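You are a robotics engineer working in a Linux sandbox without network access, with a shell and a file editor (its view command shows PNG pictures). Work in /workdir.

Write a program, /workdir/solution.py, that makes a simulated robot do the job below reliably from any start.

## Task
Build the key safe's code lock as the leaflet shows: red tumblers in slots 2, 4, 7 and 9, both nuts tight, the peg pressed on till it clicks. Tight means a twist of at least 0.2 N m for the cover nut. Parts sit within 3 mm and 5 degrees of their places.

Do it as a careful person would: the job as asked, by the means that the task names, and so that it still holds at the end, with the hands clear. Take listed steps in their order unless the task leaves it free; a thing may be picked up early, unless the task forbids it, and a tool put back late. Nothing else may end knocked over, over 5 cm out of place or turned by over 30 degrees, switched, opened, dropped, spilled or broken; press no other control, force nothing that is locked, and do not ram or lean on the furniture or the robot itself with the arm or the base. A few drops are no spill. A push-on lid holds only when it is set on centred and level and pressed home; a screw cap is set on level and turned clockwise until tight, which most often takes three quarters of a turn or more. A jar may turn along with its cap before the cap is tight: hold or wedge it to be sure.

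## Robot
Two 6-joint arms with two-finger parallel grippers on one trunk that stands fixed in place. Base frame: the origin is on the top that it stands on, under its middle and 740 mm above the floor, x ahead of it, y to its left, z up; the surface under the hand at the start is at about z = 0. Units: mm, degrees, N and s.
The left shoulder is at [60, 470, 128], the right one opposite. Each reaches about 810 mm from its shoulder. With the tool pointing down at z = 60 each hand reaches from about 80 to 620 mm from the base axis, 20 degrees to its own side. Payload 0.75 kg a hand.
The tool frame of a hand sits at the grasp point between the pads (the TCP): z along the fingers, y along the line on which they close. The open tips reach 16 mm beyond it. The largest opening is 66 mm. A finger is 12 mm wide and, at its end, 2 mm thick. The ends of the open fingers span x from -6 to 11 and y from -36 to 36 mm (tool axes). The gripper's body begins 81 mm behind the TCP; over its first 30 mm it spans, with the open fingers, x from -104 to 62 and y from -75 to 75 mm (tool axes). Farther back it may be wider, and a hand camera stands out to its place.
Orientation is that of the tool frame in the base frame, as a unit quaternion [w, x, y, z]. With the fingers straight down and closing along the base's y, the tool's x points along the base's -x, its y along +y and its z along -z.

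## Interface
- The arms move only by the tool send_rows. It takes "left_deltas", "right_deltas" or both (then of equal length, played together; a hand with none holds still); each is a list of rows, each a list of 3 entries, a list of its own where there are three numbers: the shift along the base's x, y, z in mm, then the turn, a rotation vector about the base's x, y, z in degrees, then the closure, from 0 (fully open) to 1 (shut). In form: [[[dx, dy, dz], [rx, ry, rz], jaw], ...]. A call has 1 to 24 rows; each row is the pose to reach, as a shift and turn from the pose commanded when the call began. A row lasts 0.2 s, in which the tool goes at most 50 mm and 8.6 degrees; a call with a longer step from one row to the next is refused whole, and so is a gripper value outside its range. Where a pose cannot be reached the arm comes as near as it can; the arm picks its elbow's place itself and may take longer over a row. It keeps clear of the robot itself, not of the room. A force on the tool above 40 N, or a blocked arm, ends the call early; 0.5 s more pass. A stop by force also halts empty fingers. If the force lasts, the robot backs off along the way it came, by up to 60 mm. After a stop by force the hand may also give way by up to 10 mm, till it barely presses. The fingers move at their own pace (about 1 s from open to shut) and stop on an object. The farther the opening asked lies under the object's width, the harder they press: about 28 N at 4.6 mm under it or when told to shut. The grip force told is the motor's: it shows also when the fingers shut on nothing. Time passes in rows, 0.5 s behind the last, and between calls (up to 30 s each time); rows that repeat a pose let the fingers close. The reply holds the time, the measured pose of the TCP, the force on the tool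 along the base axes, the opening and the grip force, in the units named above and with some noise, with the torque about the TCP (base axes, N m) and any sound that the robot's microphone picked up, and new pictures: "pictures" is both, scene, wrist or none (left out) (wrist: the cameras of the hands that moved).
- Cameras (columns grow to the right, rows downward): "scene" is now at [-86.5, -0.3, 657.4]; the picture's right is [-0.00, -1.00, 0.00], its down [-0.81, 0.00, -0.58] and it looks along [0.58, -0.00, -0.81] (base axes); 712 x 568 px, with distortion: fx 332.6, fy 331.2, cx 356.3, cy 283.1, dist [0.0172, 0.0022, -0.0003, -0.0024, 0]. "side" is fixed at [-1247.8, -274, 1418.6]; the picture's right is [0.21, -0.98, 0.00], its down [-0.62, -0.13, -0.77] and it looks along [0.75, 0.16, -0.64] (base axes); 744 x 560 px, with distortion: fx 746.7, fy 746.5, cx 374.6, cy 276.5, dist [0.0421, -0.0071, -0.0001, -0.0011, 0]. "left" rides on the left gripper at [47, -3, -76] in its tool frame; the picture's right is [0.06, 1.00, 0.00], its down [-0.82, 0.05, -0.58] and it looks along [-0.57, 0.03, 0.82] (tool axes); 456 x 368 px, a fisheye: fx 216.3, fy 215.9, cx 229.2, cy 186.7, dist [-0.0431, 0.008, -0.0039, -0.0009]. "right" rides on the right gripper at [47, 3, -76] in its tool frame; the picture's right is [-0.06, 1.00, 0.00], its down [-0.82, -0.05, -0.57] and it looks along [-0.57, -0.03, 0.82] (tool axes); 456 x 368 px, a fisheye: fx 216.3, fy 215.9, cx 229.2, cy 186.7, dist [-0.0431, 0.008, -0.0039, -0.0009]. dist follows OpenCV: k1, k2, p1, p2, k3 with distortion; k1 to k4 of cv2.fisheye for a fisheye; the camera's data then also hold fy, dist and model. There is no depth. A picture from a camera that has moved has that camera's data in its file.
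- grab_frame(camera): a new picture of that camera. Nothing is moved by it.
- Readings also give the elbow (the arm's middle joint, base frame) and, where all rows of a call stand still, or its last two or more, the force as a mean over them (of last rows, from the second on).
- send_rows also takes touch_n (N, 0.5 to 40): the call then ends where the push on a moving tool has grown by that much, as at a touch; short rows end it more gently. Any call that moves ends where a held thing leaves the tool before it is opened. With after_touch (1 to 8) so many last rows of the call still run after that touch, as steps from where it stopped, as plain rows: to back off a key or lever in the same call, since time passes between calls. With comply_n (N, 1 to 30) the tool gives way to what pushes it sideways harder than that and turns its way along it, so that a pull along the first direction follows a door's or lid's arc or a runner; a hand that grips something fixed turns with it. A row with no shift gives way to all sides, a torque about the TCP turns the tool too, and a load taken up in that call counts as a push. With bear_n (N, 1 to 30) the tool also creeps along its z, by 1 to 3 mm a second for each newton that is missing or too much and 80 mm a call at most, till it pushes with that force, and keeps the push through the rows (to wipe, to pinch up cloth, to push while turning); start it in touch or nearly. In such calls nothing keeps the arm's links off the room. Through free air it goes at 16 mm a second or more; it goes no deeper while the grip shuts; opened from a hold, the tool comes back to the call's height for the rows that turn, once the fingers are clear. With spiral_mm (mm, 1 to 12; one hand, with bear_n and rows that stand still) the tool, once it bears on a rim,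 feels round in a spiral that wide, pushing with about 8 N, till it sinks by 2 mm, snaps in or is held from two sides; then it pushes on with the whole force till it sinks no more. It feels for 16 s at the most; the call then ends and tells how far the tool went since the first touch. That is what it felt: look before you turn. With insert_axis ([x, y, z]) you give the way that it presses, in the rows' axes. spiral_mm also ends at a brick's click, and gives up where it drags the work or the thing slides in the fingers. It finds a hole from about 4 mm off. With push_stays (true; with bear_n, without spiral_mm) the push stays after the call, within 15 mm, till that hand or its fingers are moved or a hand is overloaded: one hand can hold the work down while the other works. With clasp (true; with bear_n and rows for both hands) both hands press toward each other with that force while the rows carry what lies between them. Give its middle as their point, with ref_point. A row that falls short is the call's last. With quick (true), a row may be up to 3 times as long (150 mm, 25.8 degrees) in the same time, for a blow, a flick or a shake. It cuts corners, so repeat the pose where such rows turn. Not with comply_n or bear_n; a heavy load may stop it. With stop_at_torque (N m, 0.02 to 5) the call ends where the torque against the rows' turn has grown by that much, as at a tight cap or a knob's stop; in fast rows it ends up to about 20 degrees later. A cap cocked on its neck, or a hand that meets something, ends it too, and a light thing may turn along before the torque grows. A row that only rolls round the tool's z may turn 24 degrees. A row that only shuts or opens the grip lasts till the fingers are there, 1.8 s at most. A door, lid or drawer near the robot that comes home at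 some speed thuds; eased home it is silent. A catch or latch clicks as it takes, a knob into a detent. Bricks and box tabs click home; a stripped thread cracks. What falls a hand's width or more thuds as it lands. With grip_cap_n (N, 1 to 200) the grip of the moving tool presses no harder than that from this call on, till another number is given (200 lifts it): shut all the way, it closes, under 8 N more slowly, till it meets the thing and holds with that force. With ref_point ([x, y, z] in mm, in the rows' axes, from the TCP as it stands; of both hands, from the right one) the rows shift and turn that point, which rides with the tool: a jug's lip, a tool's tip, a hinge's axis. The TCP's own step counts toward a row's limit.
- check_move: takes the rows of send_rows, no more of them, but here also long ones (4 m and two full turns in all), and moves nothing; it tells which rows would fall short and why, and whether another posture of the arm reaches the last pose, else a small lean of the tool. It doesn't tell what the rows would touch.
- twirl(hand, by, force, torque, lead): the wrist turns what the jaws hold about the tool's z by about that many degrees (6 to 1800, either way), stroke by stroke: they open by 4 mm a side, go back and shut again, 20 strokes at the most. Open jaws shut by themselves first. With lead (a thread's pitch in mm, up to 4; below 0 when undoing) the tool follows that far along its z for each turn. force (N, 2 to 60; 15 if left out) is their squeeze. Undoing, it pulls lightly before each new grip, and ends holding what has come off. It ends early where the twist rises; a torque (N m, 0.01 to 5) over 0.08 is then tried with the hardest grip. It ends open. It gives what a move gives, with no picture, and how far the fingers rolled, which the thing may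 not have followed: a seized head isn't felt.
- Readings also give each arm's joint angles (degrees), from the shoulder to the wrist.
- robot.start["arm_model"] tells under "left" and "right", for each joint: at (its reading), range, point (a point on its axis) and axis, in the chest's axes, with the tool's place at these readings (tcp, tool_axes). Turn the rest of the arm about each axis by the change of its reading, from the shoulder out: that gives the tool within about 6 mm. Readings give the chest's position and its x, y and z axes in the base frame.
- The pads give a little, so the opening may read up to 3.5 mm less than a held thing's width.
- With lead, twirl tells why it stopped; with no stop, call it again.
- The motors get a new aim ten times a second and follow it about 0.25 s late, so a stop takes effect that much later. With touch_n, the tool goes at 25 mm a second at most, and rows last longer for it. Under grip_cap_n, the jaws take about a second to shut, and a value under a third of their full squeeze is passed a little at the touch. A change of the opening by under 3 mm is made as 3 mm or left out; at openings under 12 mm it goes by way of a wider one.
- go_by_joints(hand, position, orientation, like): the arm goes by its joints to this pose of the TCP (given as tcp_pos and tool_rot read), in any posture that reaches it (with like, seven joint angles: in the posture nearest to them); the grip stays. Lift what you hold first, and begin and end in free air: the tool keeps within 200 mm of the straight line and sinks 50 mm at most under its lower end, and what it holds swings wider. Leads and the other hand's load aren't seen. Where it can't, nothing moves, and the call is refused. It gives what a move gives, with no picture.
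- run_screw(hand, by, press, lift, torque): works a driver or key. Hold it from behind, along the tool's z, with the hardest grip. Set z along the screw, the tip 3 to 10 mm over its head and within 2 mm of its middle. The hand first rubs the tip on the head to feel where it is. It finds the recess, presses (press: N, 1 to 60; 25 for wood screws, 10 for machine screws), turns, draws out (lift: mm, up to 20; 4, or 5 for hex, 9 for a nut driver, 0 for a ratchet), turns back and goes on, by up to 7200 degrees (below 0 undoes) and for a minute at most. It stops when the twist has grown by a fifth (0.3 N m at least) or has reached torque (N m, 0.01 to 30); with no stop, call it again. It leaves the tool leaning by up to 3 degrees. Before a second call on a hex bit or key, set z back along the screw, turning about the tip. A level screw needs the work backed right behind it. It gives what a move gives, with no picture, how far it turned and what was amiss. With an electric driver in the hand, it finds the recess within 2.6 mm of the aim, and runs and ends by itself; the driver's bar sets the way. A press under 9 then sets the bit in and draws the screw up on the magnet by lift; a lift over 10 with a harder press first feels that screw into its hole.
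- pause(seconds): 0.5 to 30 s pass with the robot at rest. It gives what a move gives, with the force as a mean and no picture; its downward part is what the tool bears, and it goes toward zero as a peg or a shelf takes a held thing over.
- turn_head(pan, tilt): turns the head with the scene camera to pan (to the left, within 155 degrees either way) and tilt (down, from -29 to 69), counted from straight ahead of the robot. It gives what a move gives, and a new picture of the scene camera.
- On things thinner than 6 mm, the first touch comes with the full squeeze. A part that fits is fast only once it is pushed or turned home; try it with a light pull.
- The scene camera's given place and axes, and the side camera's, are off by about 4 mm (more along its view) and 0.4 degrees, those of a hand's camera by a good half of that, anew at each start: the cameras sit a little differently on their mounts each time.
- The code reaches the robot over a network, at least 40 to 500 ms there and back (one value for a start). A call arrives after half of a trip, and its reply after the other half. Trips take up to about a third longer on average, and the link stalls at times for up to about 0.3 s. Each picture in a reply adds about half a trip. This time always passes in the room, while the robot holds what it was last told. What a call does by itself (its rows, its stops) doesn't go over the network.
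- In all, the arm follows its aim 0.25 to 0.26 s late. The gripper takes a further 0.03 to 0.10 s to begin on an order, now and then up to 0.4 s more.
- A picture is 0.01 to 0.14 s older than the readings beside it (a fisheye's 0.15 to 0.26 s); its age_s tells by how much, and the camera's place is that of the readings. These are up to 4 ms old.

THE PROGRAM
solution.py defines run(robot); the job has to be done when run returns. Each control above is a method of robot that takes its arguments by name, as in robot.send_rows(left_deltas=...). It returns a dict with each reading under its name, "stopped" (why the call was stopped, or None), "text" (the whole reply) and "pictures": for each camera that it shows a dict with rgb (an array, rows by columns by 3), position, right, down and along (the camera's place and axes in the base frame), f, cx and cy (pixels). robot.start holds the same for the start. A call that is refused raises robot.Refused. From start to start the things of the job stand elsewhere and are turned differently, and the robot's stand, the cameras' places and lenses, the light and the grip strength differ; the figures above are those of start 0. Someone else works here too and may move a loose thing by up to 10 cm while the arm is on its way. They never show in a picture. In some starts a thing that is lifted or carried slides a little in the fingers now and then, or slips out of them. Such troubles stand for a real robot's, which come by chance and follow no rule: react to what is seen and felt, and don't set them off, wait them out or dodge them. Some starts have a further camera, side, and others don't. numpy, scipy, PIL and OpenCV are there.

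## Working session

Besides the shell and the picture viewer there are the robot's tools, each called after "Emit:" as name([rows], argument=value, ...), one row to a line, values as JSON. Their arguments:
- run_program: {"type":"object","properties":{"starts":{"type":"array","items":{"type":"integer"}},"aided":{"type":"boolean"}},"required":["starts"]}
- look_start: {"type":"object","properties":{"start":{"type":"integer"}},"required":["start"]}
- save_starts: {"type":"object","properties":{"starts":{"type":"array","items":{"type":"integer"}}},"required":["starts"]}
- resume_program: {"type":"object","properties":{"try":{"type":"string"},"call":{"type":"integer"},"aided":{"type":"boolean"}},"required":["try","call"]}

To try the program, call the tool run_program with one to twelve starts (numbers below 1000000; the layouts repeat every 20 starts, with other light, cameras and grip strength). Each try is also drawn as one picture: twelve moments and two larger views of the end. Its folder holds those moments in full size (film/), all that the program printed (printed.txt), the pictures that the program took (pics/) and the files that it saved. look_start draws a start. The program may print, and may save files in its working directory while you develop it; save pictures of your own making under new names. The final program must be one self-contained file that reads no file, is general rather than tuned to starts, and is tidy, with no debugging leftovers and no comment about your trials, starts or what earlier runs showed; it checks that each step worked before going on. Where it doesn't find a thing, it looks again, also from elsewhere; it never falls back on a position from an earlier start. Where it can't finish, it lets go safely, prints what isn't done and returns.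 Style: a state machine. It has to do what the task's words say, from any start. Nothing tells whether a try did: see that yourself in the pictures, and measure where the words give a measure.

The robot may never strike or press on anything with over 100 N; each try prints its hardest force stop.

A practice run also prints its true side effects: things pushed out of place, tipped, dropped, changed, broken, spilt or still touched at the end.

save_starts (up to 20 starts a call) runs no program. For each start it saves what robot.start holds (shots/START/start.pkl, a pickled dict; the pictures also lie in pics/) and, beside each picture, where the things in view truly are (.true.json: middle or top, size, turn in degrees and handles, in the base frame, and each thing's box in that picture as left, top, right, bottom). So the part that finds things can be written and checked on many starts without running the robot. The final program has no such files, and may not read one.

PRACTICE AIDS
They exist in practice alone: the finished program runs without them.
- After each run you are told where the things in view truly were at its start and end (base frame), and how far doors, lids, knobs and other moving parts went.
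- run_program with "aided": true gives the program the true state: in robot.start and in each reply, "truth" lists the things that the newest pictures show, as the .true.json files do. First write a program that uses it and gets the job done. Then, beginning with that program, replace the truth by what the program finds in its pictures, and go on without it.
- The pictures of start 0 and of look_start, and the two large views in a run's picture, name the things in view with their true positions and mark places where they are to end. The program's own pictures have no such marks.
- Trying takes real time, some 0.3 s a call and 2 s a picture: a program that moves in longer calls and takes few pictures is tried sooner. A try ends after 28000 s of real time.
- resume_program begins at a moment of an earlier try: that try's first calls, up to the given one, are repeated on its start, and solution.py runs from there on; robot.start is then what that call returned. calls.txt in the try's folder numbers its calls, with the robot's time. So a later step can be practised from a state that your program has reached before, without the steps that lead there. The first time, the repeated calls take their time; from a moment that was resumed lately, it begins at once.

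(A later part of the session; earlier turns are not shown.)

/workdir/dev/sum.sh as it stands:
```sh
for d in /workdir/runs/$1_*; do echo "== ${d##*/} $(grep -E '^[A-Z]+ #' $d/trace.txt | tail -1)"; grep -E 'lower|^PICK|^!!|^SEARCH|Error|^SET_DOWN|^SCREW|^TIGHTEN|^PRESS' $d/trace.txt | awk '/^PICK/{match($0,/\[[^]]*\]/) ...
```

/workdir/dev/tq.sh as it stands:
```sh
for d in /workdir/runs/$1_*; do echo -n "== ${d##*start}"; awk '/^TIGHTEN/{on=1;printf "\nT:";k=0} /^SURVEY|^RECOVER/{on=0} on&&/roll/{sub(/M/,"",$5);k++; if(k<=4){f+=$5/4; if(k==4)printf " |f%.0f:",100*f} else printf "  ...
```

Emit:
run_program(starts=[60,61,62,63,64,65,66])

```text
start 60: the program ran to its end; ended at 1007 s after 502 calls; force stops 0; side effects: none; picture: runs/039_start60/film.png
truly, at the start (base frame, mm): lock slide middle [416.0, -181.0, 24.0], turned -24.0 degrees; return spring middle [397.0, 124.0, 25.0], turned 28.0 degrees; plain tumbler middle [329.0, 371.0, 4.0], turned 177.0 degrees; code tumbler middle [342.0, 250.0, 26.0], turned 65.0 degrees; plain tumbler middle [163.0, 331.0, 26.0], turned -99.0 degrees; code tumbler middle [245.0, 275.0, 26.0], turned -170.0 degrees; plain tumbler middle [259.0, 185.0, 26.0], turned -20.0 degrees; plain tumbler middle [206.0, 121.0, 26.0], turned -105.0 degrees; code tumbler middle [274.0, 224.0, 26.0], turned 156.0 degrees; plain tumbler middle [111.0, 283.0, 7.0], turned 96.0 degrees; code tumbler middle [238.0, 141.0, 26.0], turned -153.0 degrees; plain tumbler middle [289.0, 342.0, 26.0], turned 131.0 degrees; lock cover middle [225.0, -235.0, 33.0], turned -90.0 degrees; cover nut middle [401.0, 56.0, 19.0], turned -105.0 degrees; cover nut middle [418.0, -287.0, 19.0], turned 5.0 degrees; key peg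 middle [324.0, -144.0, 21.0], turned -3.0 degrees
truly, at the end (base frame, mm): lock cover middle [255.0, 1.0, 66.0], turned -90.0 degrees; cover nut middle [255.0, 83.0, 64.0], turned -135.0 degrees; cover nut middle [255.0, -83.0, 64.0], turned 27.0 degrees; key peg middle [255.0, 0.0, 85.0], turned 162.0 degrees; letter box door of flat 7 middle [212.0, -596.0, 267.0], turned to 0.0 degrees (shut 0.0, open 88.0); letter flap of flat 7 middle [212.0, -596.0, 300.0], turned to -0.0 degrees (shut 0.0, open 80.0); letter box door of flat 5 middle [212.0, -596.0, 392.0], turned to 0.0 degrees (shut 0.0, open 88.0); letter flap of flat 5 middle [212.0, -596.0, 425.0], turned to -0.0 degrees (shut 0.0, open 80.0)
truly, parts that move: letter box door of flat 7 turns from 0 (shut) to 88 (open) degrees: 0 at the start, 0 to 0 on the way, 0 at the end; letter flap of flat 7 turns from 0 (shut) to 80 (open) degrees: -0 at the start, -0 to -0 on the way, -0 at the end; letter box door of flat 5 turns from 0 (shut) to 88 (open) degrees: 0 at the start, 0 to 0 on the way, 0 at the end; letter flap of flat 5 turns from 0 (shut) to 80 (open) degrees: -0 at the start, -0 to -0 on the way, -0 at the end; letter box lock of flat 7 turns from 0 (shut) to 90 (open) degrees: 0 at the start, 0 to 0 on the way, 0 at the end; letter box lock of flat 5 turns from 0 (shut) to 90 (open) degrees: 0 at the start, 0 to 0 on the way, 0 at the end
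done 16 calls 502 attempts [2, 4, 2, 2, 2, 2, 2, 2, 2, 2, 2, 3, 2, 2, 3, 2]

start 61: the program ran to its end; ended at 1081 s after 545 calls; force stops 0; side effects: none; picture: runs/039_start61/film.png
truly, at the start (base frame, mm): lock slide middle [382.0, 150.0, 24.0], turned 126.0 degrees; return spring middle [340.0, -45.0, 25.0], turned 21.0 degrees; plain tumbler middle [288.0, 382.0, 4.0], turned -82.0 degrees; code tumbler middle [423.0, 257.0, 26.0], turned 51.0 degrees; plain tumbler middle [199.0, 375.0, 4.0], turned -9.0 degrees; code tumbler middle [111.0, 170.0, 14.0], turned -52.0 degrees; plain tumbler middle [270.0, 272.0, 26.0], turned 91.0 degrees; plain tumbler middle [153.0, 255.0, 26.0], turned -63.0 degrees; code tumbler middle [348.0, 341.0, 26.0], turned -142.0 degrees; plain tumbler middle [146.0, 85.0, 26.0], turned -72.0 degrees; code tumbler middle [124.0, 1.0, 7.0], turned 80.0 degrees; plain tumbler middle [264.0, 303.0, 26.0], turned -88.0 degrees; lock cover middle [225.0, -235.0, 33.0], turned -90.0 degrees; cover nut middle [351.0, 72.0, 19.0], turned 105.0 degrees; cover nut middle [314.0, -276.0, 19.0], turned -16.0 degrees; key peg middle [362.0, -267.0, 21.0], turned 1.0 degrees
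truly, at the end (base frame, mm): lock cover middle [255.0, -1.0, 66.0], turned -90.0 degrees; cover nut middle [255.0, 83.0, 64.0], turned 84.0 degrees; cover nut middle [255.0, -83.0, 64.0], turned -1.0 degrees; key peg middle [255.0, -1.0, 85.0], turned 139.0 degrees; letter box door of flat 7 middle [212.0, -596.0, 267.0], turned to 0.0 degrees (shut 0.0, open 88.0); letter flap of flat 7 middle [212.0, -596.0, 300.0], turned to -0.0 degrees (shut 0.0, open 80.0)
truly, parts that move: letter box door of flat 7 turns from 0 (shut) to 88 (open) degrees: 0 at the start, 0 to 0 on the way, 0 at the end; letter flap of flat 7 turns from 0 (shut) to 80 (open) degrees: -0 at the start, -0 to -0 on the way, -0 at the end; letter box door of flat 5 turns from 0 (shut) to 88 (open) degrees: 0 at the start, 0 to 0 on the way, 0 at the end
done 16 calls 545 attempts [2, 3, 2, 2, 4, 2, 2, 2, 2, 2, 3, 4, 2, 2, 2, 2]

start 62: the program ran to its end; ended at 1201 s after 517 calls; force stops 0; side effects: none; picture: runs/039_start62/film.png
truly, at the start (base frame, mm): lock slide middle [441.0, -54.0, 24.0], turned 72.0 degrees; return spring middle [373.0, 162.0, 25.0], turned -113.0 degrees; plain tumbler middle [259.0, 267.0, 26.0], turned -180.0 degrees; code tumbler middle [397.0, 239.0, 26.0], turned -178.0 degrees; plain tumbler middle [191.0, 344.0, 26.0], turned 134.0 degrees; code tumbler middle [142.0, 125.0, 26.0], turned 51.0 degrees; plain tumbler middle [324.0, 152.0, 26.0], turned -85.0 degrees; plain tumbler middle [173.0, 13.0, 26.0], turned -75.0 degrees; code tumbler middle [360.0, 227.0, 26.0], turned 21.0 degrees; plain tumbler middle [202.0, 119.0, 26.0], turned -4.0 degrees; code tumbler middle [162.0, 272.0, 26.0], turned -51.0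 degrees; plain tumbler middle [348.0, 273.0, 26.0], turned 68.0 degrees; lock cover middle [225.0, -235.0, 33.0], turned -90.0 degrees; cover nut middle [336.0, 39.0, 19.0], turned 106.0 degrees; cover nut middle [390.0, -272.0, 19.0], turned -97.0 degrees; key peg middle [303.0, -125.0, 21.0], turned 2.0 degrees
truly, at the end (base frame, mm): lock slide middle [255.0, 10.0, 36.0], turned 90.0 degrees; return spring middle [255.0, -55.0, 37.0], turned -133.0 degrees; plain tumbler middle [227.0, 50.0, 38.0], turned -90.0 degrees; code tumbler middle [226.0, -25.0, 38.0], turned -91.0 degrees; plain tumbler middle [227.0, -50.0, 38.0], turned 90.0 degrees; code tumbler middle [283.0, 25.0, 38.0], turned 90.0 degrees; code tumbler middle [283.0, -26.0, 38.0], turned 90.0 degrees; plain tumbler middle [283.0, 50.0, 38.0], turned 90.0 degrees; code tumbler middle [227.0, 25.0, 38.0], turned 90.0 degrees; plain tumbler middle [227.0, 0.0, 38.0], turned 89.0 degrees; lock cover middle [254.0, 0.0, 66.0], turned -90.0 degrees; cover nut middle [255.0, 83.0, 64.0], turned 47.0 degrees; cover nut middle [255.0, -83.0, 64.0], turned -82.0 degrees; key peg middle [254.0, -1.0, 85.0], turned -3.0 degrees; letter box door of flat 7 middle [212.0, -596.0, 267.0], turned to 0.0 degrees (shut 0.0, open 88.0); letter flap of flat 7 middle [212.0, -596.0, 300.0], turned to -0.0 degrees (shut 0.0, open 80.0)
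truly, parts that move: letter box door of flat 7 turns from 0 (shut) to 88 (open) degrees: 0 at the start, 0 to 0 on the way, 0 at the end; letter flap of flat 7 turns from 0 (shut) to 80 (open) degrees: -0 at the start, -0 to -0 on the way, -0 at the end
done 16 calls 517 attempts [2, 2, 2, 2, 2, 2, 2, 2, 2, 2, 2, 2, 2, 2, 3, 2]

start 63: the program ran to its end; ended at 1045 s after 535 calls; force stops 0; side effects: none; picture: runs/039_start63/film.png
truly, at the start (base frame, mm): lock slide middle [427.0, -22.0, 24.0], turned 51.0 degrees; return spring middle [393.0, -197.0, 25.0], turned -128.0 degrees; plain tumbler middle [341.0, 297.0, 26.0], turned 152.0 degrees; code tumbler middle [403.0, 380.0, 4.0], turned 7.0 degrees; plain tumbler middle [145.0, -62.0, 26.0], turned -93.0 degrees; code tumbler middle [169.0, 179.0, 26.0], turned 41.0 degrees; plain tumbler middle [323.0, 358.0, 14.0], turned 13.0 degrees; plain tumbler middle [122.0, 218.0, 4.0], turned -103.0 degrees; code tumbler middle [250.0, 216.0, 26.0], turned 58.0 degrees; plain tumbler middle [115.0, 14.0, 14.0], turned 159.0 degrees; code tumbler middle [154.0, 258.0, 26.0], turned 19.0 degrees; plain tumbler middle [252.0, 183.0, 26.0], turned -159.0 degrees; lock cover middle [225.0, -235.0, 33.0], turned -90.0 degrees; cover nut middle [410.0, -125.0, 19.0], turned -117.0 degrees; cover nut middle [381.0, -304.0, 19.0], turned 13.0 degrees; key peg middle [329.0, -360.0, 13.0], turned -103.0 degrees
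truly, at the end (base frame, mm): lock cover middle [255.0, 0.0, 66.0], turned -90.0 degrees; cover nut middle [255.0, 83.0, 64.0], turned -102.0 degrees; cover nut middle [255.0, -83.0, 64.0], turned 31.0 degrees; key peg middle [255.0, 1.0, 85.0], turned 54.0 degrees; letter box door of flat 7 middle [212.0, -596.0, 267.0], turned to 0.0 degrees (shut 0.0, open 88.0)
truly, parts that move: letter box door of flat 7 turns from 0 (shut) to 88 (open) degrees: 0 at the start, 0 to 0 on the way, 0 at the end
done 16 calls 535 attempts [2, 2, 2, 2, 3, 2, 2, 2, 2, 2, 2, 3, 2, 2, 2, 3]

start 64: the program ran to its end; ended at 1025 s after 574 calls; force stops 0; side effects: none; picture: runs/039_start64/film.png
truly, at the start (base frame, mm): lock slide middle [298.0, -10.0, 24.0], turned -95.0 degrees; return spring middle [358.0, -178.0, 25.0], turned -21.0 degrees; plain tumbler middle [297.0, 308.0, 26.0], turned -54.0 degrees; code tumbler middle [217.0, 154.0, 26.0], turned 136.0 degrees; plain tumbler middle [77.0, 31.0, 14.0], turned 20.0 degrees; code tumbler middle [93.0, 197.0, 26.0], turned 117.0 degrees; plain tumbler middle [354.0, 258.0, 26.0], turned 24.0 degrees; plain tumbler middle [100.0, 162.0, 26.0], turned 143.0 degrees; code tumbler middle [300.0, 276.0, 26.0], turned 13.0 degrees; plain tumbler middle [81.0, 103.0, 14.0], turned 171.0 degrees; code tumbler middle [131.0, 96.0, 26.0], turned 143.0 degrees; plain tumbler middle [274.0, 221.0, 26.0], turned -85.0 degrees; lock cover middle [175.0, -235.0, 33.0], turned -90.0 degrees; cover nut middle [338.0, -8.0, 19.0], turned 29.0 degrees; cover nut middle [253.0, -339.0, 19.0], turned 29.0 degrees; key peg middle [348.0, -225.0, 21.0], turned -57.0 degrees
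truly, at the end (base frame, mm): lock slide middle [205.0, 10.0, 36.0], turned -90.0 degrees; return spring middle [205.0, -55.0, 37.0], turned 24.0 degrees; code tumbler middle [233.0, -25.0, 38.0], turned -90.0 degrees; code tumbler middle [177.0, 25.0, 38.0], turned -90.0 degrees; plain tumbler middle [177.0, 0.0, 38.0], turned 90.0 degrees; plain tumbler middle [233.0, -50.0, 38.0], turned -90.0 degrees; code tumbler middle [177.0, -25.0, 38.0], turned 90.0 degrees; plain tumbler middle [233.0, 0.0, 38.0], turned -91.0 degrees; code tumbler middle [233.0, 25.0, 38.0], turned -90.0 degrees; plain tumbler middle [177.0, 50.0, 38.0], turned -91.0 degrees; lock cover middle [205.0, 0.0, 66.0], turned -90.0 degrees; cover nut middle [205.0, 83.0, 64.0], turned -7.0 degrees; cover nut middle [205.0, -83.0, 64.0], turned 51.0 degrees; key peg middle [206.0, -1.0, 85.0], turned 14.0 degrees; letter box door of flat 7 middle [162.0, -596.0, 267.0], turned to 0.0 degrees (shut 0.0, open 88.0); letter flap of flat 7 middle [162.0, -596.0, 300.0], turned to -0.0 degrees (shut 0.0, open 80.0)
truly, parts that move: letter box door of flat 7 turns from 0 (shut) to 88 (open) degrees: 0 at the start, 0 to 0 on the way, 0 at the end; letter flap of flat 7 turns from 0 (shut) to 80 (open) degrees: -0 at the start, -0 to -0 on the way, -0 at the end
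done 16 calls 574 attempts [2, 2, 2, 2, 2, 2, 2, 2, 2, 2, 2, 2, 2, 2, 3, 2]

start 65: the program ran to its end; ended at 1076 s after 505 calls; force stops 0; side effects: none; picture: runs/039_start65/film.png
truly, at the start (base frame, mm): lock slide middle [382.0, -124.0, 24.0], turned -4.0 degrees; return spring middle [401.0, 156.0, 25.0], turned 91.0 degrees; plain tumbler middle [271.0, 306.0, 26.0], turned -7.0 degrees; code tumbler middle [266.0, 265.0, 26.0], turned 175.0 degrees; plain tumbler middle [179.0, -15.0, 26.0], turned 89.0 degrees; code tumbler middle [242.0, 120.0, 26.0], turned 120.0 degrees; plain tumbler middle [340.0, 341.0, 26.0], turned 51.0 degrees; plain tumbler middle [126.0, 209.0, 14.0], turned 169.0 degrees; code tumbler middle [324.0, 178.0, 26.0], turned 89.0 degrees; plain tumbler middle [112.0, 97.0, 7.0], turned -102.0 degrees; code tumbler middle [182.0, 347.0, 26.0], turned -53.0 degrees; plain tumbler middle [327.0, 133.0, 26.0], turned 118.0 degrees; lock cover middle [225.0, -235.0, 33.0], turned -90.0 degrees; cover nut middle [409.0, -204.0, 19.0], turned -154.0 degrees; cover nut middle [353.0, -337.0, 19.0], turned -121.0 degrees; key peg middle [403.0, -331.0, 21.0], turned -118.0 degrees
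truly, at the end (base frame, mm): lock cover middle [255.0, 0.0, 66.0], turned -90.0 degrees; cover nut middle [255.0, 83.0, 64.0], turned -126.0 degrees; cover nut middle [255.0, -83.0, 64.0], turned -101.0 degrees; key peg middle [255.0, 0.0, 85.0], turned 162.0 degrees; letter box door of flat 7 middle [212.0, -596.0, 267.0], turned to 0.0 degrees (shut 0.0, open 88.0); letter flap of flat 7 middle [212.0, -596.0, 300.0], turned to -0.0 degrees (shut 0.0, open 80.0)
truly, parts that move: letter box door of flat 7 turns from 0 (shut) to 88 (open) degrees: 0 at the start, 0 to 0 on the way, 0 at the end; letter flap of flat 7 turns from 0 (shut) to 80 (open) degrees: -0 at the start, -0 to -0 on the way, -0 at the end; letter box door of flat 5 turns from 0 (shut) to 88 (open) degrees: 0 at the start, 0 to 0 on the way, 0 at the end; letter box lock of flat 7 turns from 0 (shut) to 90 (open) degrees: 0 at the start, 0 to 0 on the way, 0 at the end; letter box lock of flat 5 turns from 0 (shut) to 90 (open) degrees: 0 at the start, 0 to 0 on the way, 0 at the end; letter flap of flat 5 turns from 0 (shut) to 80 (open) degrees: -0 at the start, -0 to -0 on the way, -0 at the end
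done 16 calls 505 attempts [2, 2, 2, 2, 2, 2, 2, 2, 2, 2, 2, 2, 2, 2, 2, 2]

start 66: the program ran to its end; ended at 1083 s after 578 calls; force stops 0; side effects: none; picture: runs/039_start66/film.png
truly, at the start (base frame, mm): lock slide middle [425.0, 142.0, 24.0], turned 66.0 degrees; return spring middle [348.0, 45.0, 25.0], turned -141.0 degrees; plain tumbler middle [293.0, 369.0, 4.0], turned 56.0 degrees; code tumbler middle [254.0, 294.0, 26.0], turned -113.0 degrees; plain tumbler middle [128.0, 198.0, 14.0], turned -72.0 degrees; code tumbler middle [121.0, 346.0, 4.0], turned 82.0 degrees; plain tumbler middle [327.0, 11.0, 26.0], turned -24.0 degrees; plain tumbler middle [233.0, 207.0, 26.0], turned -148.0 degrees; code tumbler middle [341.0, 247.0, 26.0], turned 84.0 degrees; plain tumbler middle [144.0, 14.0, 26.0], turned 11.0 degrees; code tumbler middle [146.0, 234.0, 26.0], turned -127.0 degrees; plain tumbler middle [370.0, 241.0, 26.0], turned -100.0 degrees; lock cover middle [225.0, -235.0, 33.0], turned -90.0 degrees; cover nut middle [421.0, -83.0, 19.0], turned 53.0 degrees; cover nut middle [347.0, -336.0, 19.0], turned 121.0 degrees; key peg middle [409.0, -222.0, 21.0], turned 45.0 degrees
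truly, at the end (base frame, mm): lock slide middle [255.0, 10.0, 36.0], turned 90.0 degrees; return spring middle [255.0, -55.0, 37.0], turned -145.0 degrees; plain tumbler middle [227.0, -50.0, 38.0], turned 90.0 degrees; code tumbler middle [227.0, 25.0, 38.0], turned -90.0 degrees; plain tumbler middle [227.0, 50.0, 38.0], turned 88.0 degrees; code tumbler middle [226.0, -25.0, 38.0], turned -90.0 degrees; plain tumbler middle [283.0, 50.0, 38.0], turned -90.0 degrees; plain tumbler middle [283.0, -50.0, 38.0], turned -89.0 degrees; code tumbler middle [283.0, 25.0, 38.0], turned 90.0 degrees; plain tumbler middle [283.0, 0.0, 38.0], turned 90.0 degrees; code tumbler middle [283.0, -25.0, 38.0], turned -90.0 degrees; plain tumbler middle [227.0, 0.0, 38.0], turned -91.0 degrees; lock cover middle [255.0, 0.0, 66.0], turned -90.0 degrees; cover nut middle [255.0, 83.0, 64.0], turned 73.0 degrees; cover nut middle [255.0, -83.0, 64.0], turned 133.0 degrees; key peg middle [255.0, 0.0, 84.0], turned 137.0 degrees
done 16 calls 578 attempts [2, 3, 2, 2, 2, 3, 2, 2, 2, 2, 2, 3, 2, 2, 3, 2]
```

```bash
cd /workdir; bash dev/sum.sh 039; bash dev/tq.sh 039
```

```text
== 039_start60 FINISH #501 t1004 [] 
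 slider#12:++ springl#42:++ t2l#61:++ t4l#80:++ t7l#101:-++ t9l#124:++ t1l#145:++ t3l#164:++ t5l#184:-++ t6l#208:++ t8l#228:++ t0l#251:v- t0r#265:++ coverr#284:++ left nutl#306:++ SCREW#321 TIGHTEN#372 right nutr#391:++ SCREW#406 TIGHTEN#458 pegr#475:+ PRESS#491 {the lock is built}

== 039_start61 FINISH #544 t1077 [] 
 slidel#12:-++ springr#38:+ t2l#56:-++ t4l#79:++ t7l#105:v- t7r#118:v- t7r#132:++ t9l#152:++ t1l#172:++ t3l#194:++ t5l#214:-++ t6l#237:++ t8l#258:v- t8r#271:++ t0l#294:v- t0r#306:++ coverr#324:++ left nutl#346:++ SCREW#361 TIGHTEN#413 right nutr#428:++ SCREW#443 TIGHTEN#495 pegr#512:--+ PRESS#535 {the lock is built}

== 039_start62 FINISH #516 t1196 [] 
 slider#12:++ springl#34:+ t2l#53:++ t4l#73:++ t7l#93:------++ t9l#130:-++ t1l#153:++ t3r#173:++ t5l#194:++ t6l#214:++ t8l#233:++ t0l#252:-++ coverr#276:++ left nutl#300:++ SCREW#315 TIGHTEN#367 right nutr#387:++ SCREW#402 TIGHTEN#455 pegr#490:+ PRESS#507 {the lock is built}

== 039_start63 FINISH #534 t1041 [] 
 slider#12:--++ springr#36:+ t2l#54:++ t4l#74:++ t7l#99:--++ t9l#125:-++ t1l#148:++ t3l#168:++ t5r#189:++ t6l#209:-++ t8l#234:++ t0l#254:v+ t0l#269:++ coverr#292:++ left nutr#314:++ SCREW#330 TIGHTEN#382 right nutr#398:++ SCREW#415 TIGHTEN#467 pegr#484:v- pegl#497:-+ PRESS#520 {the lock is built}

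== 039_start64 FINISH #573 t1021 [] 
 slider#12:++ springr#34:+ t2l#52:++ t4l#71:++ t7l#91:++ t9l#113:--++ t1l#142:++ t3l#163:---++ t5l#191:++ t6l#214:++ t8l#236:-++ t0l#259:-++ coverr#283:++ left nutl#306:++ SCREW#324 TIGHTEN#376 right nutr#413:++ SCREW#429 TIGHTEN#481 pegr#547:+ PRESS#563 {the lock is built}

== 039_start65 FINISH #504 t1073 [] 
 slider#12:++ springl#33:-++ t2l#57:++ t4l#77:++ t7l#98:++ t9l#117:++ t1l#137:++ t3r#156:--++ t5l#182:-++ t6l#210:++ t8l#229:++ t0l#255:++ coverr#277:++ left nutr#299:++ SCREW#314 TIGHTEN#366 right nutr#382:++ SCREW#397 TIGHTEN#450 pegr#469:--+ PRESS#494 {the lock is built}

== 039_start66 FINISH #577 t1079 [] 
 slidel#12:++ springr#35:-++ t2l#67:--++ t4l#93:++ t7l#114:++ t9l#136:v- t9l#149:-++ t1l#175:-++ t3l#199:++ t5l#219:++ t6l#239:++ t8l#258:++ t0l#278:v- t0l#295:--++ coverr#324:++ left nutr#349:++ SCREW#366 TIGHTEN#417 right nutr#440:++ SCREW#454 TIGHTEN#506 pegr#544:-+ PRESS#567 {the lock is built}

== 60
T: |f11: 38 40 46 52
T: |f10: 41 48
== 61
T: |f5: 36 43
T: |f10: 41 50
== 62
T: |f8: 25 38 49
T: |f12: 44 39 34 32 21 31 |f13: 27 41 57
== 63
T: |f10: 36 42 49
T: |f11: 44 51
== 64
T: |f11: 30 25 24 12 13 24 |f8: 36 38 43
T: |f10: 16 12 26 33 31 29 |f9: 30 28 28 16 12 27 |f10: 23 36 44 40 39 27 |f11: 28 27 24 18 11 21
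== 65
T: |f12: 39 47 41
T: |f10: 37 40 42 48
== 66
T: |f8: 22 34 44 45
T: |f10: 49 30 28 20 29 48 |f12: 44 56
```

Emit:
run_program(starts=[67,68,69,70,71,72,73,74])

```text
start 67: the program ran to its end; ended at 755 s after 415 calls; force stops 0; side effects: none; picture: runs/040_start67/film.png
truly, at the start (base frame, mm): lock slide middle [469.0, -2.0, 24.0], turned -175.0 degrees; return spring middle [474.0, 127.0, 25.0], turned -170.0 degrees; plain tumbler middle [373.0, 360.0, 14.0], turned -105.0 degrees; code tumbler middle [307.0, 320.0, 26.0], turned -23.0 degrees; plain tumbler middle [171.0, -57.0, 14.0], turned 50.0 degrees; code tumbler middle [174.0, 155.0, 14.0], turned -174.0 degrees; plain tumbler middle [443.0, 303.0, 26.0], turned -31.0 degrees; plain tumbler middle [164.0, 249.0, 14.0], turned -102.0 degrees; code tumbler middle [378.0, 109.0, 26.0], turned -64.0 degrees; plain tumbler middle [283.0, 247.0, 26.0], turned 168.0 degrees; code tumbler middle [228.0, 131.0, 26.0], turned 57.0 degrees; plain tumbler middle [423.0, 241.0, 26.0], turned -47.0 degrees; lock cover middle [275.0, -235.0, 33.0], turned -90.0 degrees; cover nut middle [441.0, -93.0, 19.0], turned 101.0 degrees; cover nut middle [473.0, -316.0, 19.0], turned 97.0 degrees; key peg middle [418.0, -325.0, 21.0], turned -174.0 degrees
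truly, at the end (base frame, mm): lock slide middle [306.0, 11.0, 36.0], turned -90.0 degrees; return spring middle [305.0, -55.0, 37.0], turned 177.0 degrees; plain tumbler middle [277.0, -50.0, 38.0], turned -90.0 degrees; plain tumbler middle [333.0, 50.0, 38.0], turned 90.0 degrees; plain tumbler middle [277.0, 0.0, 38.0], turned -90.0 degrees; plain tumbler middle [277.0, 50.0, 38.0], turned -90.0 degrees; code tumbler middle [333.0, 26.0, 38.0], turned -90.0 degrees; plain tumbler middle [333.0, 1.0, 38.0], turned -90.0 degrees; code tumbler middle [333.0, -25.0, 38.0], turned 90.0 degrees; plain tumbler middle [333.0, -49.0, 38.0], turned -90.0 degrees; lock cover middle [305.0, 0.0, 67.0], turned -90.0 degrees; cover nut middle [305.0, 83.0, 64.0], turned 105.0 degrees; cover nut middle [474.0, -317.0, 19.0], turned 94.0 degrees; key peg middle [418.0, -326.0, 21.0], turned -174.0 degrees; letter box door of flat 7 middle [262.0, -596.0, 267.0], turned to 0.0 degrees (shut 0.0, open 88.0); letter box door of flat 8 middle [-8.0, -596.0, 267.0], turned to 0.0 degrees (shut 0.0, open 88.0)
truly, parts that move: letter box door of flat 7 turns from 0 (shut) to 88 (open) degrees: 0 at the start, 0 to 0 on the way, 0 at the end; letter box door of flat 5 turns from 0 (shut) to 88 (open) degrees: 0 at the start, 0 to 0 on the way, 0 at the end; letter box door of flat 8 turns from 0 (shut) to 88 (open) degrees: 0 at the start, 0 to 0 on the way, 0 at the end
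   R.note('state',state=st.name,n=R.n,snap=_snap(s),x0=T['x0']);t=s.transfer
    ~~~~~~^^^^^^^^^^^^^^^^^^^^^^^^^^^^^^^^^^^^^^^^^^^^^^^^^^^^^^
  File "solution.py", line 1849, in note
    def note(s,tag,**k): s.dump('note',tag,k)
                         ~~~~~~^^^^^^^^^^^^^^
  File "solution.py", line 1848, in dump
    pickle.dump((n,k,_pack(o)),s.f);s.f.flush()
    ~~~~~~~~~~~^^^^^^^^^^^^^^^^^^^^
_pickle.PicklingError: Can't pickle <class '<run_path>.Kind'>: import of module '<run_path>' failed

done 14 calls 415 attempts [2, 2, 2, 2, 2, 2, 2, 2, 2, 2, 2, 2, 2, 2, 3, 0]

start 68: the program ran to its end; ended at 517 s after 284 calls; force stops 0; side effects: none; picture: runs/040_start68/film.png
truly, at the start (base frame, mm): lock slide middle [359.0, 209.0, 24.0], turned -139.0 degrees; return spring middle [409.0, -56.0, 25.0], turned 144.0 degrees; plain tumbler middle [396.0, 273.0, 26.0], turned 23.0 degrees; code tumbler middle [281.0, 370.0, 4.0], turned 63.0 degrees; plain tumbler middle [166.0, 217.0, 26.0], turned -105.0 degrees; code tumbler middle [130.0, 198.0, 14.0], turned 155.0 degrees; plain tumbler middle [324.0, 145.0, 26.0], turned 0.0 degrees; plain tumbler middle [112.0, -64.0, 14.0], turned 116.0 degrees; code tumbler middle [300.0, 150.0, 26.0], turned -90.0 degrees; plain tumbler middle [124.0, 141.0, 14.0], turned -75.0 degrees; code tumbler middle [179.0, 340.0, 26.0], turned 9.0 degrees; plain tumbler middle [357.0, 371.0, 7.0], turned 4.0 degrees; lock cover middle [225.0, -235.0, 33.0], turned -90.0 degrees; cover nut middle [355.0, -216.0, 19.0], turned -101.0 degrees; cover nut middle [308.0, -288.0, 19.0], turned -45.0 degrees; key peg middle [350.0, -328.0, 21.0], turned 143.0 degrees
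truly, at the end (base frame, mm): lock slide middle [255.0, 11.0, 36.0], turned 90.0 degrees; return spring middle [255.0, -55.0, 37.0], turned 162.0 degrees; plain tumbler middle [227.0, 0.0, 38.0], turned 90.0 degrees; code tumbler middle [227.0, -25.0, 38.0], turned 90.0 degrees; plain tumbler middle [227.0, 49.0, 38.0], turned -90.0 degrees; code tumbler middle [283.0, -25.0, 38.0], turned -90.0 degrees; plain tumbler middle [283.0, 50.0, 38.0], turned 90.0 degrees; plain tumbler middle [283.0, 0.0, 38.0], turned 90.0 degrees; code tumbler middle [283.0, 25.0, 38.0], turned -90.0 degrees; plain tumbler middle [283.0, -50.0, 38.0], turned -90.0 degrees; code tumbler middle [227.0, 25.0, 38.0], turned 89.0 degrees; plain tumbler middle [227.0, -42.0, 44.0], turned -90.0 degrees; lock cover middle [225.0, -235.0, 33.0], turned -90.0 degrees; cover nut middle [355.0, -216.0, 19.0], turned -101.0 degrees; cover nut middle [308.0, -288.0, 19.0], turned -45.0 degrees; key peg middle [349.0, -330.0, 21.0], turned -147.0 degrees
   R.note('state',state=st.name,n=R.n,snap=_snap(s),x0=T['x0']);t=s.transfer
    ~~~~~~^^^^^^^^^^^^^^^^^^^^^^^^^^^^^^^^^^^^^^^^^^^^^^^^^^^^^^
  File "solution.py", line 1849, in note
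    def note(s,tag,**k): s.dump('note',tag,k)
                         ~~~~~~^^^^^^^^^^^^^^
  File "solution.py", line 1848, in dump
    pickle.dump((n,k,_pack(o)),s.f);s.f.flush()
    ~~~~~~~~~~~^^^^^^^^^^^^^^^^^^^^
_pickle.PicklingError: Can't pickle <class '<run_path>.Kind'>: import of module '<run_path>' failed

done 11 calls 284 attempts [2, 2, 2, 2, 2, 2, 2, 2, 2, 2, 2, 3, 0, 0, 0, 0]

start 69: the program ran to its end; ended at 1491 s after 787 calls; force stops 3, the hardest at 50 N; side effects: none; picture: runs/040_start69/film.png
truly, at the start (base frame, mm): lock slide middle [395.0, -164.0, 24.0], turned -35.0 degrees; return spring middle [390.0, 191.0, 25.0], turned -68.0 degrees; plain tumbler middle [290.0, 338.0, 26.0], turned -39.0 degrees; code tumbler middle [431.0, 222.0, 26.0], turned 83.0 degrees; plain tumbler middle [249.0, 144.0, 26.0], turned -28.0 degrees; code tumbler middle [120.0, 275.0, 14.0], turned -102.0 degrees; plain tumbler middle [263.0, 257.0, 26.0], turned 76.0 degrees; plain tumbler middle [115.0, 97.0, 4.0], turned -175.0 degrees; code tumbler middle [389.0, 349.0, 26.0], turned 59.0 degrees; plain tumbler middle [248.0, 198.0, 26.0], turned -174.0 degrees; code tumbler middle [207.0, 372.0, 4.0], turned -20.0 degrees; plain tumbler middle [337.0, 251.0, 26.0], turned -46.0 degrees; lock cover middle [225.0, -235.0, 33.0], turned -90.0 degrees; cover nut middle [343.0, 116.0, 19.0], turned 167.0 degrees; cover nut middle [330.0, -348.0, 19.0], turned -90.0 degrees; key peg middle [388.0, -278.0, 21.0], turned 148.0 degrees
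truly, at the end (base frame, mm): lock slide middle [265.0, 1.0, 36.0], turned 88.0 degrees; return spring middle [263.0, -64.0, 37.0], turned -103.0 degrees; plain tumbler middle [291.0, 336.0, 26.0], turned -39.0 degrees; code tumbler middle [294.0, 15.0, 38.0], turned 88.0 degrees; plain tumbler middle [441.0, 136.0, 19.0], turned -41.0 degrees; code tumbler middle [293.0, -35.0, 38.0], turned -92.0 degrees; plain tumbler middle [264.0, 255.0, 26.0], turned 76.0 degrees; plain tumbler middle [115.0, 97.0, 4.0], turned -175.0 degrees; code tumbler middle [238.0, 17.0, 38.0], turned 88.0 degrees; plain tumbler middle [249.0, 196.0, 26.0], turned -174.0 degrees; code tumbler middle [237.0, -8.0, 38.0], turned 88.0 degrees; plain tumbler middle [338.0, 249.0, 26.0], turned -46.0 degrees; lock cover middle [226.0, -237.0, 33.0], turned -90.0 degrees; cover nut middle [344.0, 114.0, 19.0], turned 167.0 degrees; cover nut middle [331.0, -350.0, 19.0], turned -90.0 degrees; key peg middle [388.0, -282.0, 21.0], turned -142.0 degrees
   R.note('state',state=st.name,n=R.n,snap=_snap(s),x0=T['x0']);t=s.transfer
    ~~~~~~^^^^^^^^^^^^^^^^^^^^^^^^^^^^^^^^^^^^^^^^^^^^^^^^^^^^^^
  File "solution.py", line 1849, in note
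    def note(s,tag,**k): s.dump('note',tag,k)
                         ~~~~~~^^^^^^^^^^^^^^
  File "solution.py", line 1848, in dump
    pickle.dump((n,k,_pack(o)),s.f);s.f.flush()
    ~~~~~~~~~~~^^^^^^^^^^^^^^^^^^^^
_pickle.PicklingError: Can't pickle <class '<run_path>.Kind'>: import of module '<run_path>' failed

done 6 calls 787 attempts [2, 2, 2, 2, 5, 9, 95, 0, 0, 0, 0, 0, 0, 0, 0, 0]

start 70: the program ran to its end; ended at 1010 s after 517 calls; force stops 0; side effects: none; picture: runs/040_start70/film.png
truly, at the start (base frame, mm): lock slide middle [320.0, 157.0, 24.0], turned 24.0 degrees; return spring middle [283.0, 14.0, 25.0], turned 174.0 degrees; plain tumbler middle [303.0, 230.0, 26.0], turned 50.0 degrees; code tumbler middle [223.0, 192.0, 26.0], turned -103.0 degrees; plain tumbler middle [129.0, 239.0, 26.0], turned -148.0 degrees; code tumbler middle [134.0, 155.0, 26.0], turned 72.0 degrees; plain tumbler middle [242.0, 335.0, 26.0], turned -79.0 degrees; plain tumbler middle [194.0, 182.0, 26.0], turned -124.0 degrees; code tumbler middle [355.0, 300.0, 26.0], turned 90.0 degrees; plain tumbler middle [99.0, 84.0, 26.0], turned -46.0 degrees; code tumbler middle [69.0, 168.0, 4.0], turned -106.0 degrees; plain tumbler middle [204.0, 134.0, 26.0], turned 33.0 degrees; lock cover middle [175.0, -235.0, 33.0], turned -90.0 degrees; cover nut middle [368.0, -170.0, 19.0], turned 26.0 degrees; cover nut middle [260.0, -171.0, 19.0], turned -71.0 degrees; key peg middle [295.0, -339.0, 21.0], turned 67.0 degrees
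truly, at the end (base frame, mm): lock slide middle [205.0, 11.0, 36.0], turned -90.0 degrees; return spring middle [205.0, -55.0, 37.0], turned 134.0 degrees; plain tumbler middle [177.0, -1.0, 38.0], turned 90.0 degrees; code tumbler middle [233.0, -25.0, 38.0], turned -90.0 degrees; plain tumbler middle [177.0, 50.0, 38.0], turned -91.0 degrees; code tumbler middle [233.0, 25.0, 38.0], turned 90.0 degrees; plain tumbler middle [177.0, -50.0, 38.0], turned -89.0 degrees; plain tumbler middle [233.0, -50.0, 38.0], turned -90.0 degrees; code tumbler middle [177.0, 25.0, 38.0], turned 90.0 degrees; plain tumbler middle [233.0, -1.0, 38.0], turned -90.0 degrees; plain tumbler middle [233.0, 50.0, 38.0], turned 90.0 degrees; lock cover middle [205.0, -1.0, 66.0], turned -90.0 degrees; cover nut middle [205.0, -83.0, 64.0], turned 43.0 degrees; cover nut middle [205.0, 83.0, 64.0], turned -63.0 degrees; key peg middle [204.0, -2.0, 85.0], turned -14.0 degrees; letter box door of flat 7 middle [162.0, -596.0, 267.0], turned to 0.0 degrees (shut 0.0, open 88.0)
truly, parts that move: letter box door of flat 7 turns from 0 (shut) to 88 (open) degrees: 0 at the start, 0 to 0 on the way, 0 at the end
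done 16 calls 517 attempts [2, 2, 2, 2, 2, 3, 2, 2, 2, 2, 2, 2, 2, 2, 2, 2]

start 71: the program ran to its end; ended at 983 s after 515 calls; force stops 0; side effects: none; picture: runs/040_start71/film.png
truly, at the start (base frame, mm): lock slide middle [436.0, 79.0, 24.0], turned 21.0 degrees; return spring middle [477.0, 140.0, 25.0], turned 0.0 degrees; plain tumbler middle [449.0, 259.0, 26.0], turned 179.0 degrees; code tumbler middle [308.0, 248.0, 26.0], turned 131.0 degrees; plain tumbler middle [179.0, 68.0, 14.0], turned 151.0 degrees; code tumbler middle [178.0, -7.0, 14.0], turned -132.0 degrees; plain tumbler middle [371.0, 348.0, 26.0], turned -157.0 degrees; plain tumbler middle [183.0, -150.0, 14.0], turned 177.0 degrees; code tumbler middle [389.0, 280.0, 26.0], turned -92.0 degrees; plain tumbler middle [217.0, 313.0, 26.0], turned -170.0 degrees; code tumbler middle [294.0, 336.0, 26.0], turned -73.0 degrees; plain tumbler middle [378.0, 223.0, 26.0], turned 135.0 degrees; lock cover middle [275.0, -235.0, 33.0], turned -90.0 degrees; cover nut middle [465.0, -185.0, 19.0], turned -157.0 degrees; cover nut middle [444.0, -345.0, 19.0], turned -164.0 degrees; key peg middle [372.0, -222.0, 21.0], turned 179.0 degrees
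truly, at the end (base frame, mm): lock slide middle [304.0, 11.0, 36.0], turned -90.0 degrees; return spring middle [305.0, -55.0, 37.0], turned -26.0 degrees; plain tumbler middle [277.0, 0.0, 38.0], turned -90.0 degrees; code tumbler middle [333.0, -24.0, 38.0], turned 90.0 degrees; plain tumbler middle [333.0, 50.0, 38.0], turned -90.0 degrees; code tumbler middle [333.0, 26.0, 38.0], turned -90.0 degrees; plain tumbler middle [277.0, -50.0, 38.0], turned -90.0 degrees; plain tumbler middle [333.0, 0.0, 38.0], turned 90.0 degrees; code tumbler middle [277.0, -25.0, 38.0], turned -90.0 degrees; plain tumbler middle [277.0, 50.0, 38.0], turned -90.0 degrees; code tumbler middle [277.0, 25.0, 38.0], turned -90.0 degrees; plain tumbler middle [333.0, -50.0, 38.0], turned 90.0 degrees; lock cover middle [305.0, 0.0, 66.0], turned -90.0 degrees; cover nut middle [305.0, 83.0, 64.0], turned -145.0 degrees; cover nut middle [305.0, -83.0, 64.0], turned -140.0 degrees; key peg middle [305.0, 0.0, 85.0], turned 161.0 degrees
done 16 calls 515 attempts [2, 2, 2, 2, 2, 2, 2, 2, 2, 2, 2, 2, 2, 2, 2, 2]

start 72: the program ran to its end; ended at 742 s after 336 calls; force stops 0; side effects: none; picture: runs/040_start72/film.png
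truly, at the start (base frame, mm): lock slide middle [400.0, -44.0, 24.0], turned 53.0 degrees; return spring middle [396.0, 100.0, 25.0], turned 144.0 degrees; plain tumbler middle [388.0, 318.0, 26.0], turned 4.0 degrees; code tumbler middle [338.0, 282.0, 26.0], turned -19.0 degrees; plain tumbler middle [166.0, 56.0, 26.0], turned -27.0 degrees; code tumbler middle [165.0, 122.0, 26.0], turned 28.0 degrees; plain tumbler middle [250.0, 156.0, 26.0], turned 162.0 degrees; plain tumbler middle [120.0, 66.0, 14.0], turned 27.0 degrees; code tumbler middle [377.0, 236.0, 26.0], turned -51.0 degrees; plain tumbler middle [232.0, 383.0, 4.0], turned 12.0 degrees; code tumbler middle [174.0, -4.0, 26.0], turned 134.0 degrees; plain tumbler middle [251.0, 347.0, 26.0], turned -179.0 degrees; lock cover middle [225.0, -235.0, 33.0], turned -90.0 degrees; cover nut middle [432.0, -182.0, 19.0], turned 117.0 degrees; cover nut middle [307.0, -136.0, 19.0], turned -67.0 degrees; key peg middle [401.0, -276.0, 21.0], turned -12.0 degrees
truly, at the end (base frame, mm): lock slide middle [255.0, 11.0, 36.0], turned 90.0 degrees; plain tumbler middle [227.0, 0.0, 38.0], turned 90.0 degrees; code tumbler middle [227.0, -25.0, 38.0], turned 90.0 degrees; plain tumbler middle [283.0, 0.0, 38.0], turned -90.0 degrees; code tumbler middle [283.0, -25.0, 38.0], turned 90.0 degrees; plain tumbler middle [283.0, 50.0, 38.0], turned -91.0 degrees; plain tumbler middle [283.0, -50.0, 38.0], turned -90.0 degrees; code tumbler middle [227.0, 25.0, 38.0], turned -89.0 degrees; plain tumbler middle [227.0, -50.0, 38.0], turned -89.0 degrees; code tumbler middle [284.0, 25.0, 38.0], turned 90.0 degrees; plain tumbler middle [228.0, 50.0, 38.0], turned -90.0 degrees; lock cover middle [255.0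, -1.0, 67.0], turned -90.0 degrees; cover nut middle [432.0, -182.0, 19.0], turned 118.0 degrees; cover nut middle [282.0, 48.0, 64.0], turned -52.0 degrees; key peg middle [401.0, -277.0, 21.0], turned -83.0 degrees; letter box door of flat 7 middle [212.0, -596.0, 267.0], turned to 0.0 degrees (shut 0.0, open 88.0)
truly, parts that move: letter box door of flat 7 turns from 0 (shut) to 88 (open) degrees: 0 at the start, 0 to 0 on the way, 0 at the end
   R.note('state',state=st.name,n=R.n,snap=_snap(s),x0=T['x0']);t=s.transfer
    ~~~~~~^^^^^^^^^^^^^^^^^^^^^^^^^^^^^^^^^^^^^^^^^^^^^^^^^^^^^^
  File "solution.py", line 1849, in note
    def note(s,tag,**k): s.dump('note',tag,k)
                         ~~~~~~^^^^^^^^^^^^^^
  File "solution.py", line 1848, in dump
    pickle.dump((n,k,_pack(o)),s.f);s.f.flush()
    ~~~~~~~~~~~^^^^^^^^^^^^^^^^^^^^
_pickle.PicklingError: Can't pickle <class '<run_path>.Kind'>: import of module '<run_path>' failed

done 13 calls 336 attempts [2, 2, 2, 2, 2, 2, 2, 2, 2, 2, 2, 3, 2, 3, 0, 0]

start 73: the program ran to its end; ended at 976 s after 540 calls; force stops 0; side effects: none; picture: runs/040_start73/film.png
truly, at the start (base frame, mm): lock slide middle [401.0, -184.0, 24.0], turned -123.0 degrees; return spring middle [429.0, -2.0, 25.0], turned -89.0 degrees; plain tumbler middle [329.0, -17.0, 26.0], turned -178.0 degrees; code tumbler middle [325.0, 190.0, 26.0], turned 131.0 degrees; plain tumbler middle [111.0, 345.0, 7.0], turned 75.0 degrees; code tumbler middle [122.0, 252.0, 7.0], turned 90.0 degrees; plain tumbler middle [325.0, 279.0, 26.0], turned 83.0 degrees; plain tumbler middle [228.0, 122.0, 26.0], turned -70.0 degrees; code tumbler middle [379.0, 241.0, 26.0], turned 88.0 degrees; plain tumbler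 middle [176.0, 341.0, 26.0], turned 169.0 degrees; code tumbler middle [145.0, 180.0, 26.0], turned -21.0 degrees; plain tumbler middle [384.0, 332.0, 26.0], turned -91.0 degrees; lock cover middle [225.0, -235.0, 33.0], turned -90.0 degrees; cover nut middle [395.0, -71.0, 19.0], turned 64.0 degrees; cover nut middle [358.0, -321.0, 19.0], turned -145.0 degrees; key peg middle [369.0, -275.0, 21.0], turned -149.0 degrees
truly, at the end (base frame, mm): lock slide middle [255.0, 11.0, 36.0], turned -90.0 degrees; plain tumbler middle [283.0, 50.0, 38.0], turned -90.0 degrees; code tumbler middle [227.0, 25.0, 38.0], turned 90.0 degrees; plain tumbler middle [227.0, -50.0, 38.0], turned 90.0 degrees; code tumbler middle [227.0, -25.0, 38.0], turned -90.0 degrees; plain tumbler middle [283.0, -50.0, 38.0], turned 90.0 degrees; plain tumbler middle [283.0, 0.0, 38.0], turned -90.0 degrees; code tumbler middle [283.0, -25.0, 38.0], turned 90.0 degrees; plain tumbler middle [227.0, 50.0, 38.0], turned -90.0 degrees; code tumbler middle [283.0, 25.0, 38.0], turned 90.0 degrees; lock cover middle [255.0, 1.0, 66.0], turned -90.0 degrees; cover nut middle [255.0, 83.0, 64.0], turned 78.0 degrees; cover nut middle [255.0, -83.0, 64.0], turned -124.0 degrees; key peg middle [256.0, 0.0, 85.0], turned -3.0 degrees; letter box door of flat 7 middle [212.0, -596.0, 267.0], turned to 0.0 degrees (shut 0.0, open 88.0); letter flap of flat 7 middle [212.0, -596.0, 300.0], turned to -0.0 degrees (shut 0.0, open 80.0)
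truly, parts that move: letter box door of flat 7 turns from 0 (shut) to 88 (open) degrees: 0 at the start, 0 to 0 on the way, 0 at the end; letter flap of flat 7 turns from 0 (shut) to 80 (open) degrees: -0 at the start, -0 to -0 on the way, -0 at the end
done 16 calls 540 attempts [2, 2, 2, 2, 2, 3, 2, 2, 2, 2, 2, 2, 3, 2, 2, 2]

start 74: the program ran to its end; ended at 1293 s after 566 calls; force stops 0; side effects: none; picture: runs/040_start74/film.png
truly, at the start (base frame, mm): lock slide middle [434.0, -48.0, 24.0], turned -121.0 degrees; return spring middle [379.0, 98.0, 25.0], turned 5.0 degrees; plain tumbler middle [354.0, 320.0, 26.0], turned -153.0 degrees; code tumbler middle [429.0, 244.0, 26.0], turned 12.0 degrees; plain tumbler middle [122.0, 254.0, 4.0], turned -178.0 degrees; code tumbler middle [155.0, 79.0, 26.0], turned 31.0 degrees; plain tumbler middle [387.0, 242.0, 26.0], turned 122.0 degrees; plain tumbler middle [237.0, 272.0, 26.0], turned -129.0 degrees; code tumbler middle [258.0, 312.0, 26.0], turned 17.0 degrees; plain tumbler middle [155.0, 146.0, 26.0], turned 136.0 degrees; code tumbler middle [119.0, 188.0, 4.0], turned 74.0 degrees; plain tumbler middle [407.0, 283.0, 26.0], turned -50.0 degrees; lock cover middle [225.0, -235.0, 33.0], turned -90.0 degrees; cover nut middle [380.0, -166.0, 19.0], turned 40.0 degrees; cover nut middle [337.0, -360.0, 9.0], turned -132.0 degrees; key peg middle [304.0, -195.0, 21.0], turned -168.0 degrees
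truly, at the end (base frame, mm): lock slide middle [255.0, 11.0, 36.0], turned -90.0 degrees; return spring middle [255.0, -56.0, 37.0], turned -48.0 degrees; plain tumbler middle [227.0, 0.0, 38.0], turned -90.0 degrees; code tumbler middle [283.0, -25.0, 38.0], turned 90.0 degrees; plain tumbler middle [227.0, -51.0, 38.0], turned 90.0 degrees; code tumbler middle [283.0, 24.0, 38.0], turned 90.0 degrees; plain tumbler middle [283.0, 0.0, 38.0], turned 90.0 degrees; plain tumbler middle [283.0, -50.0, 38.0], turned -90.0 degrees; code tumbler middle [227.0, 24.0, 38.0], turned 90.0 degrees; plain tumbler middle [283.0, 49.0, 38.0], turned 90.0 degrees; code tumbler middle [227.0, -25.0, 38.0], turned -90.0 degrees; plain tumbler middle [227.0, 49.0, 38.0], turned -90.0 degrees; lock cover middle [255.0, -1.0, 66.0], turned -90.0 degrees; cover nut middle [255.0, 83.0, 64.0], turned 70.0 degrees; cover nut middle [255.0, -83.0, 64.0], turned -144.0 degrees; key peg middle [254.0, -1.0, 85.0], turned 161.0 degrees
done 16 calls 566 attempts [2, 3, 2, 2, 2, 3, 3, 2, 2, 2, 2, 3, 2, 2, 2, 2]
```

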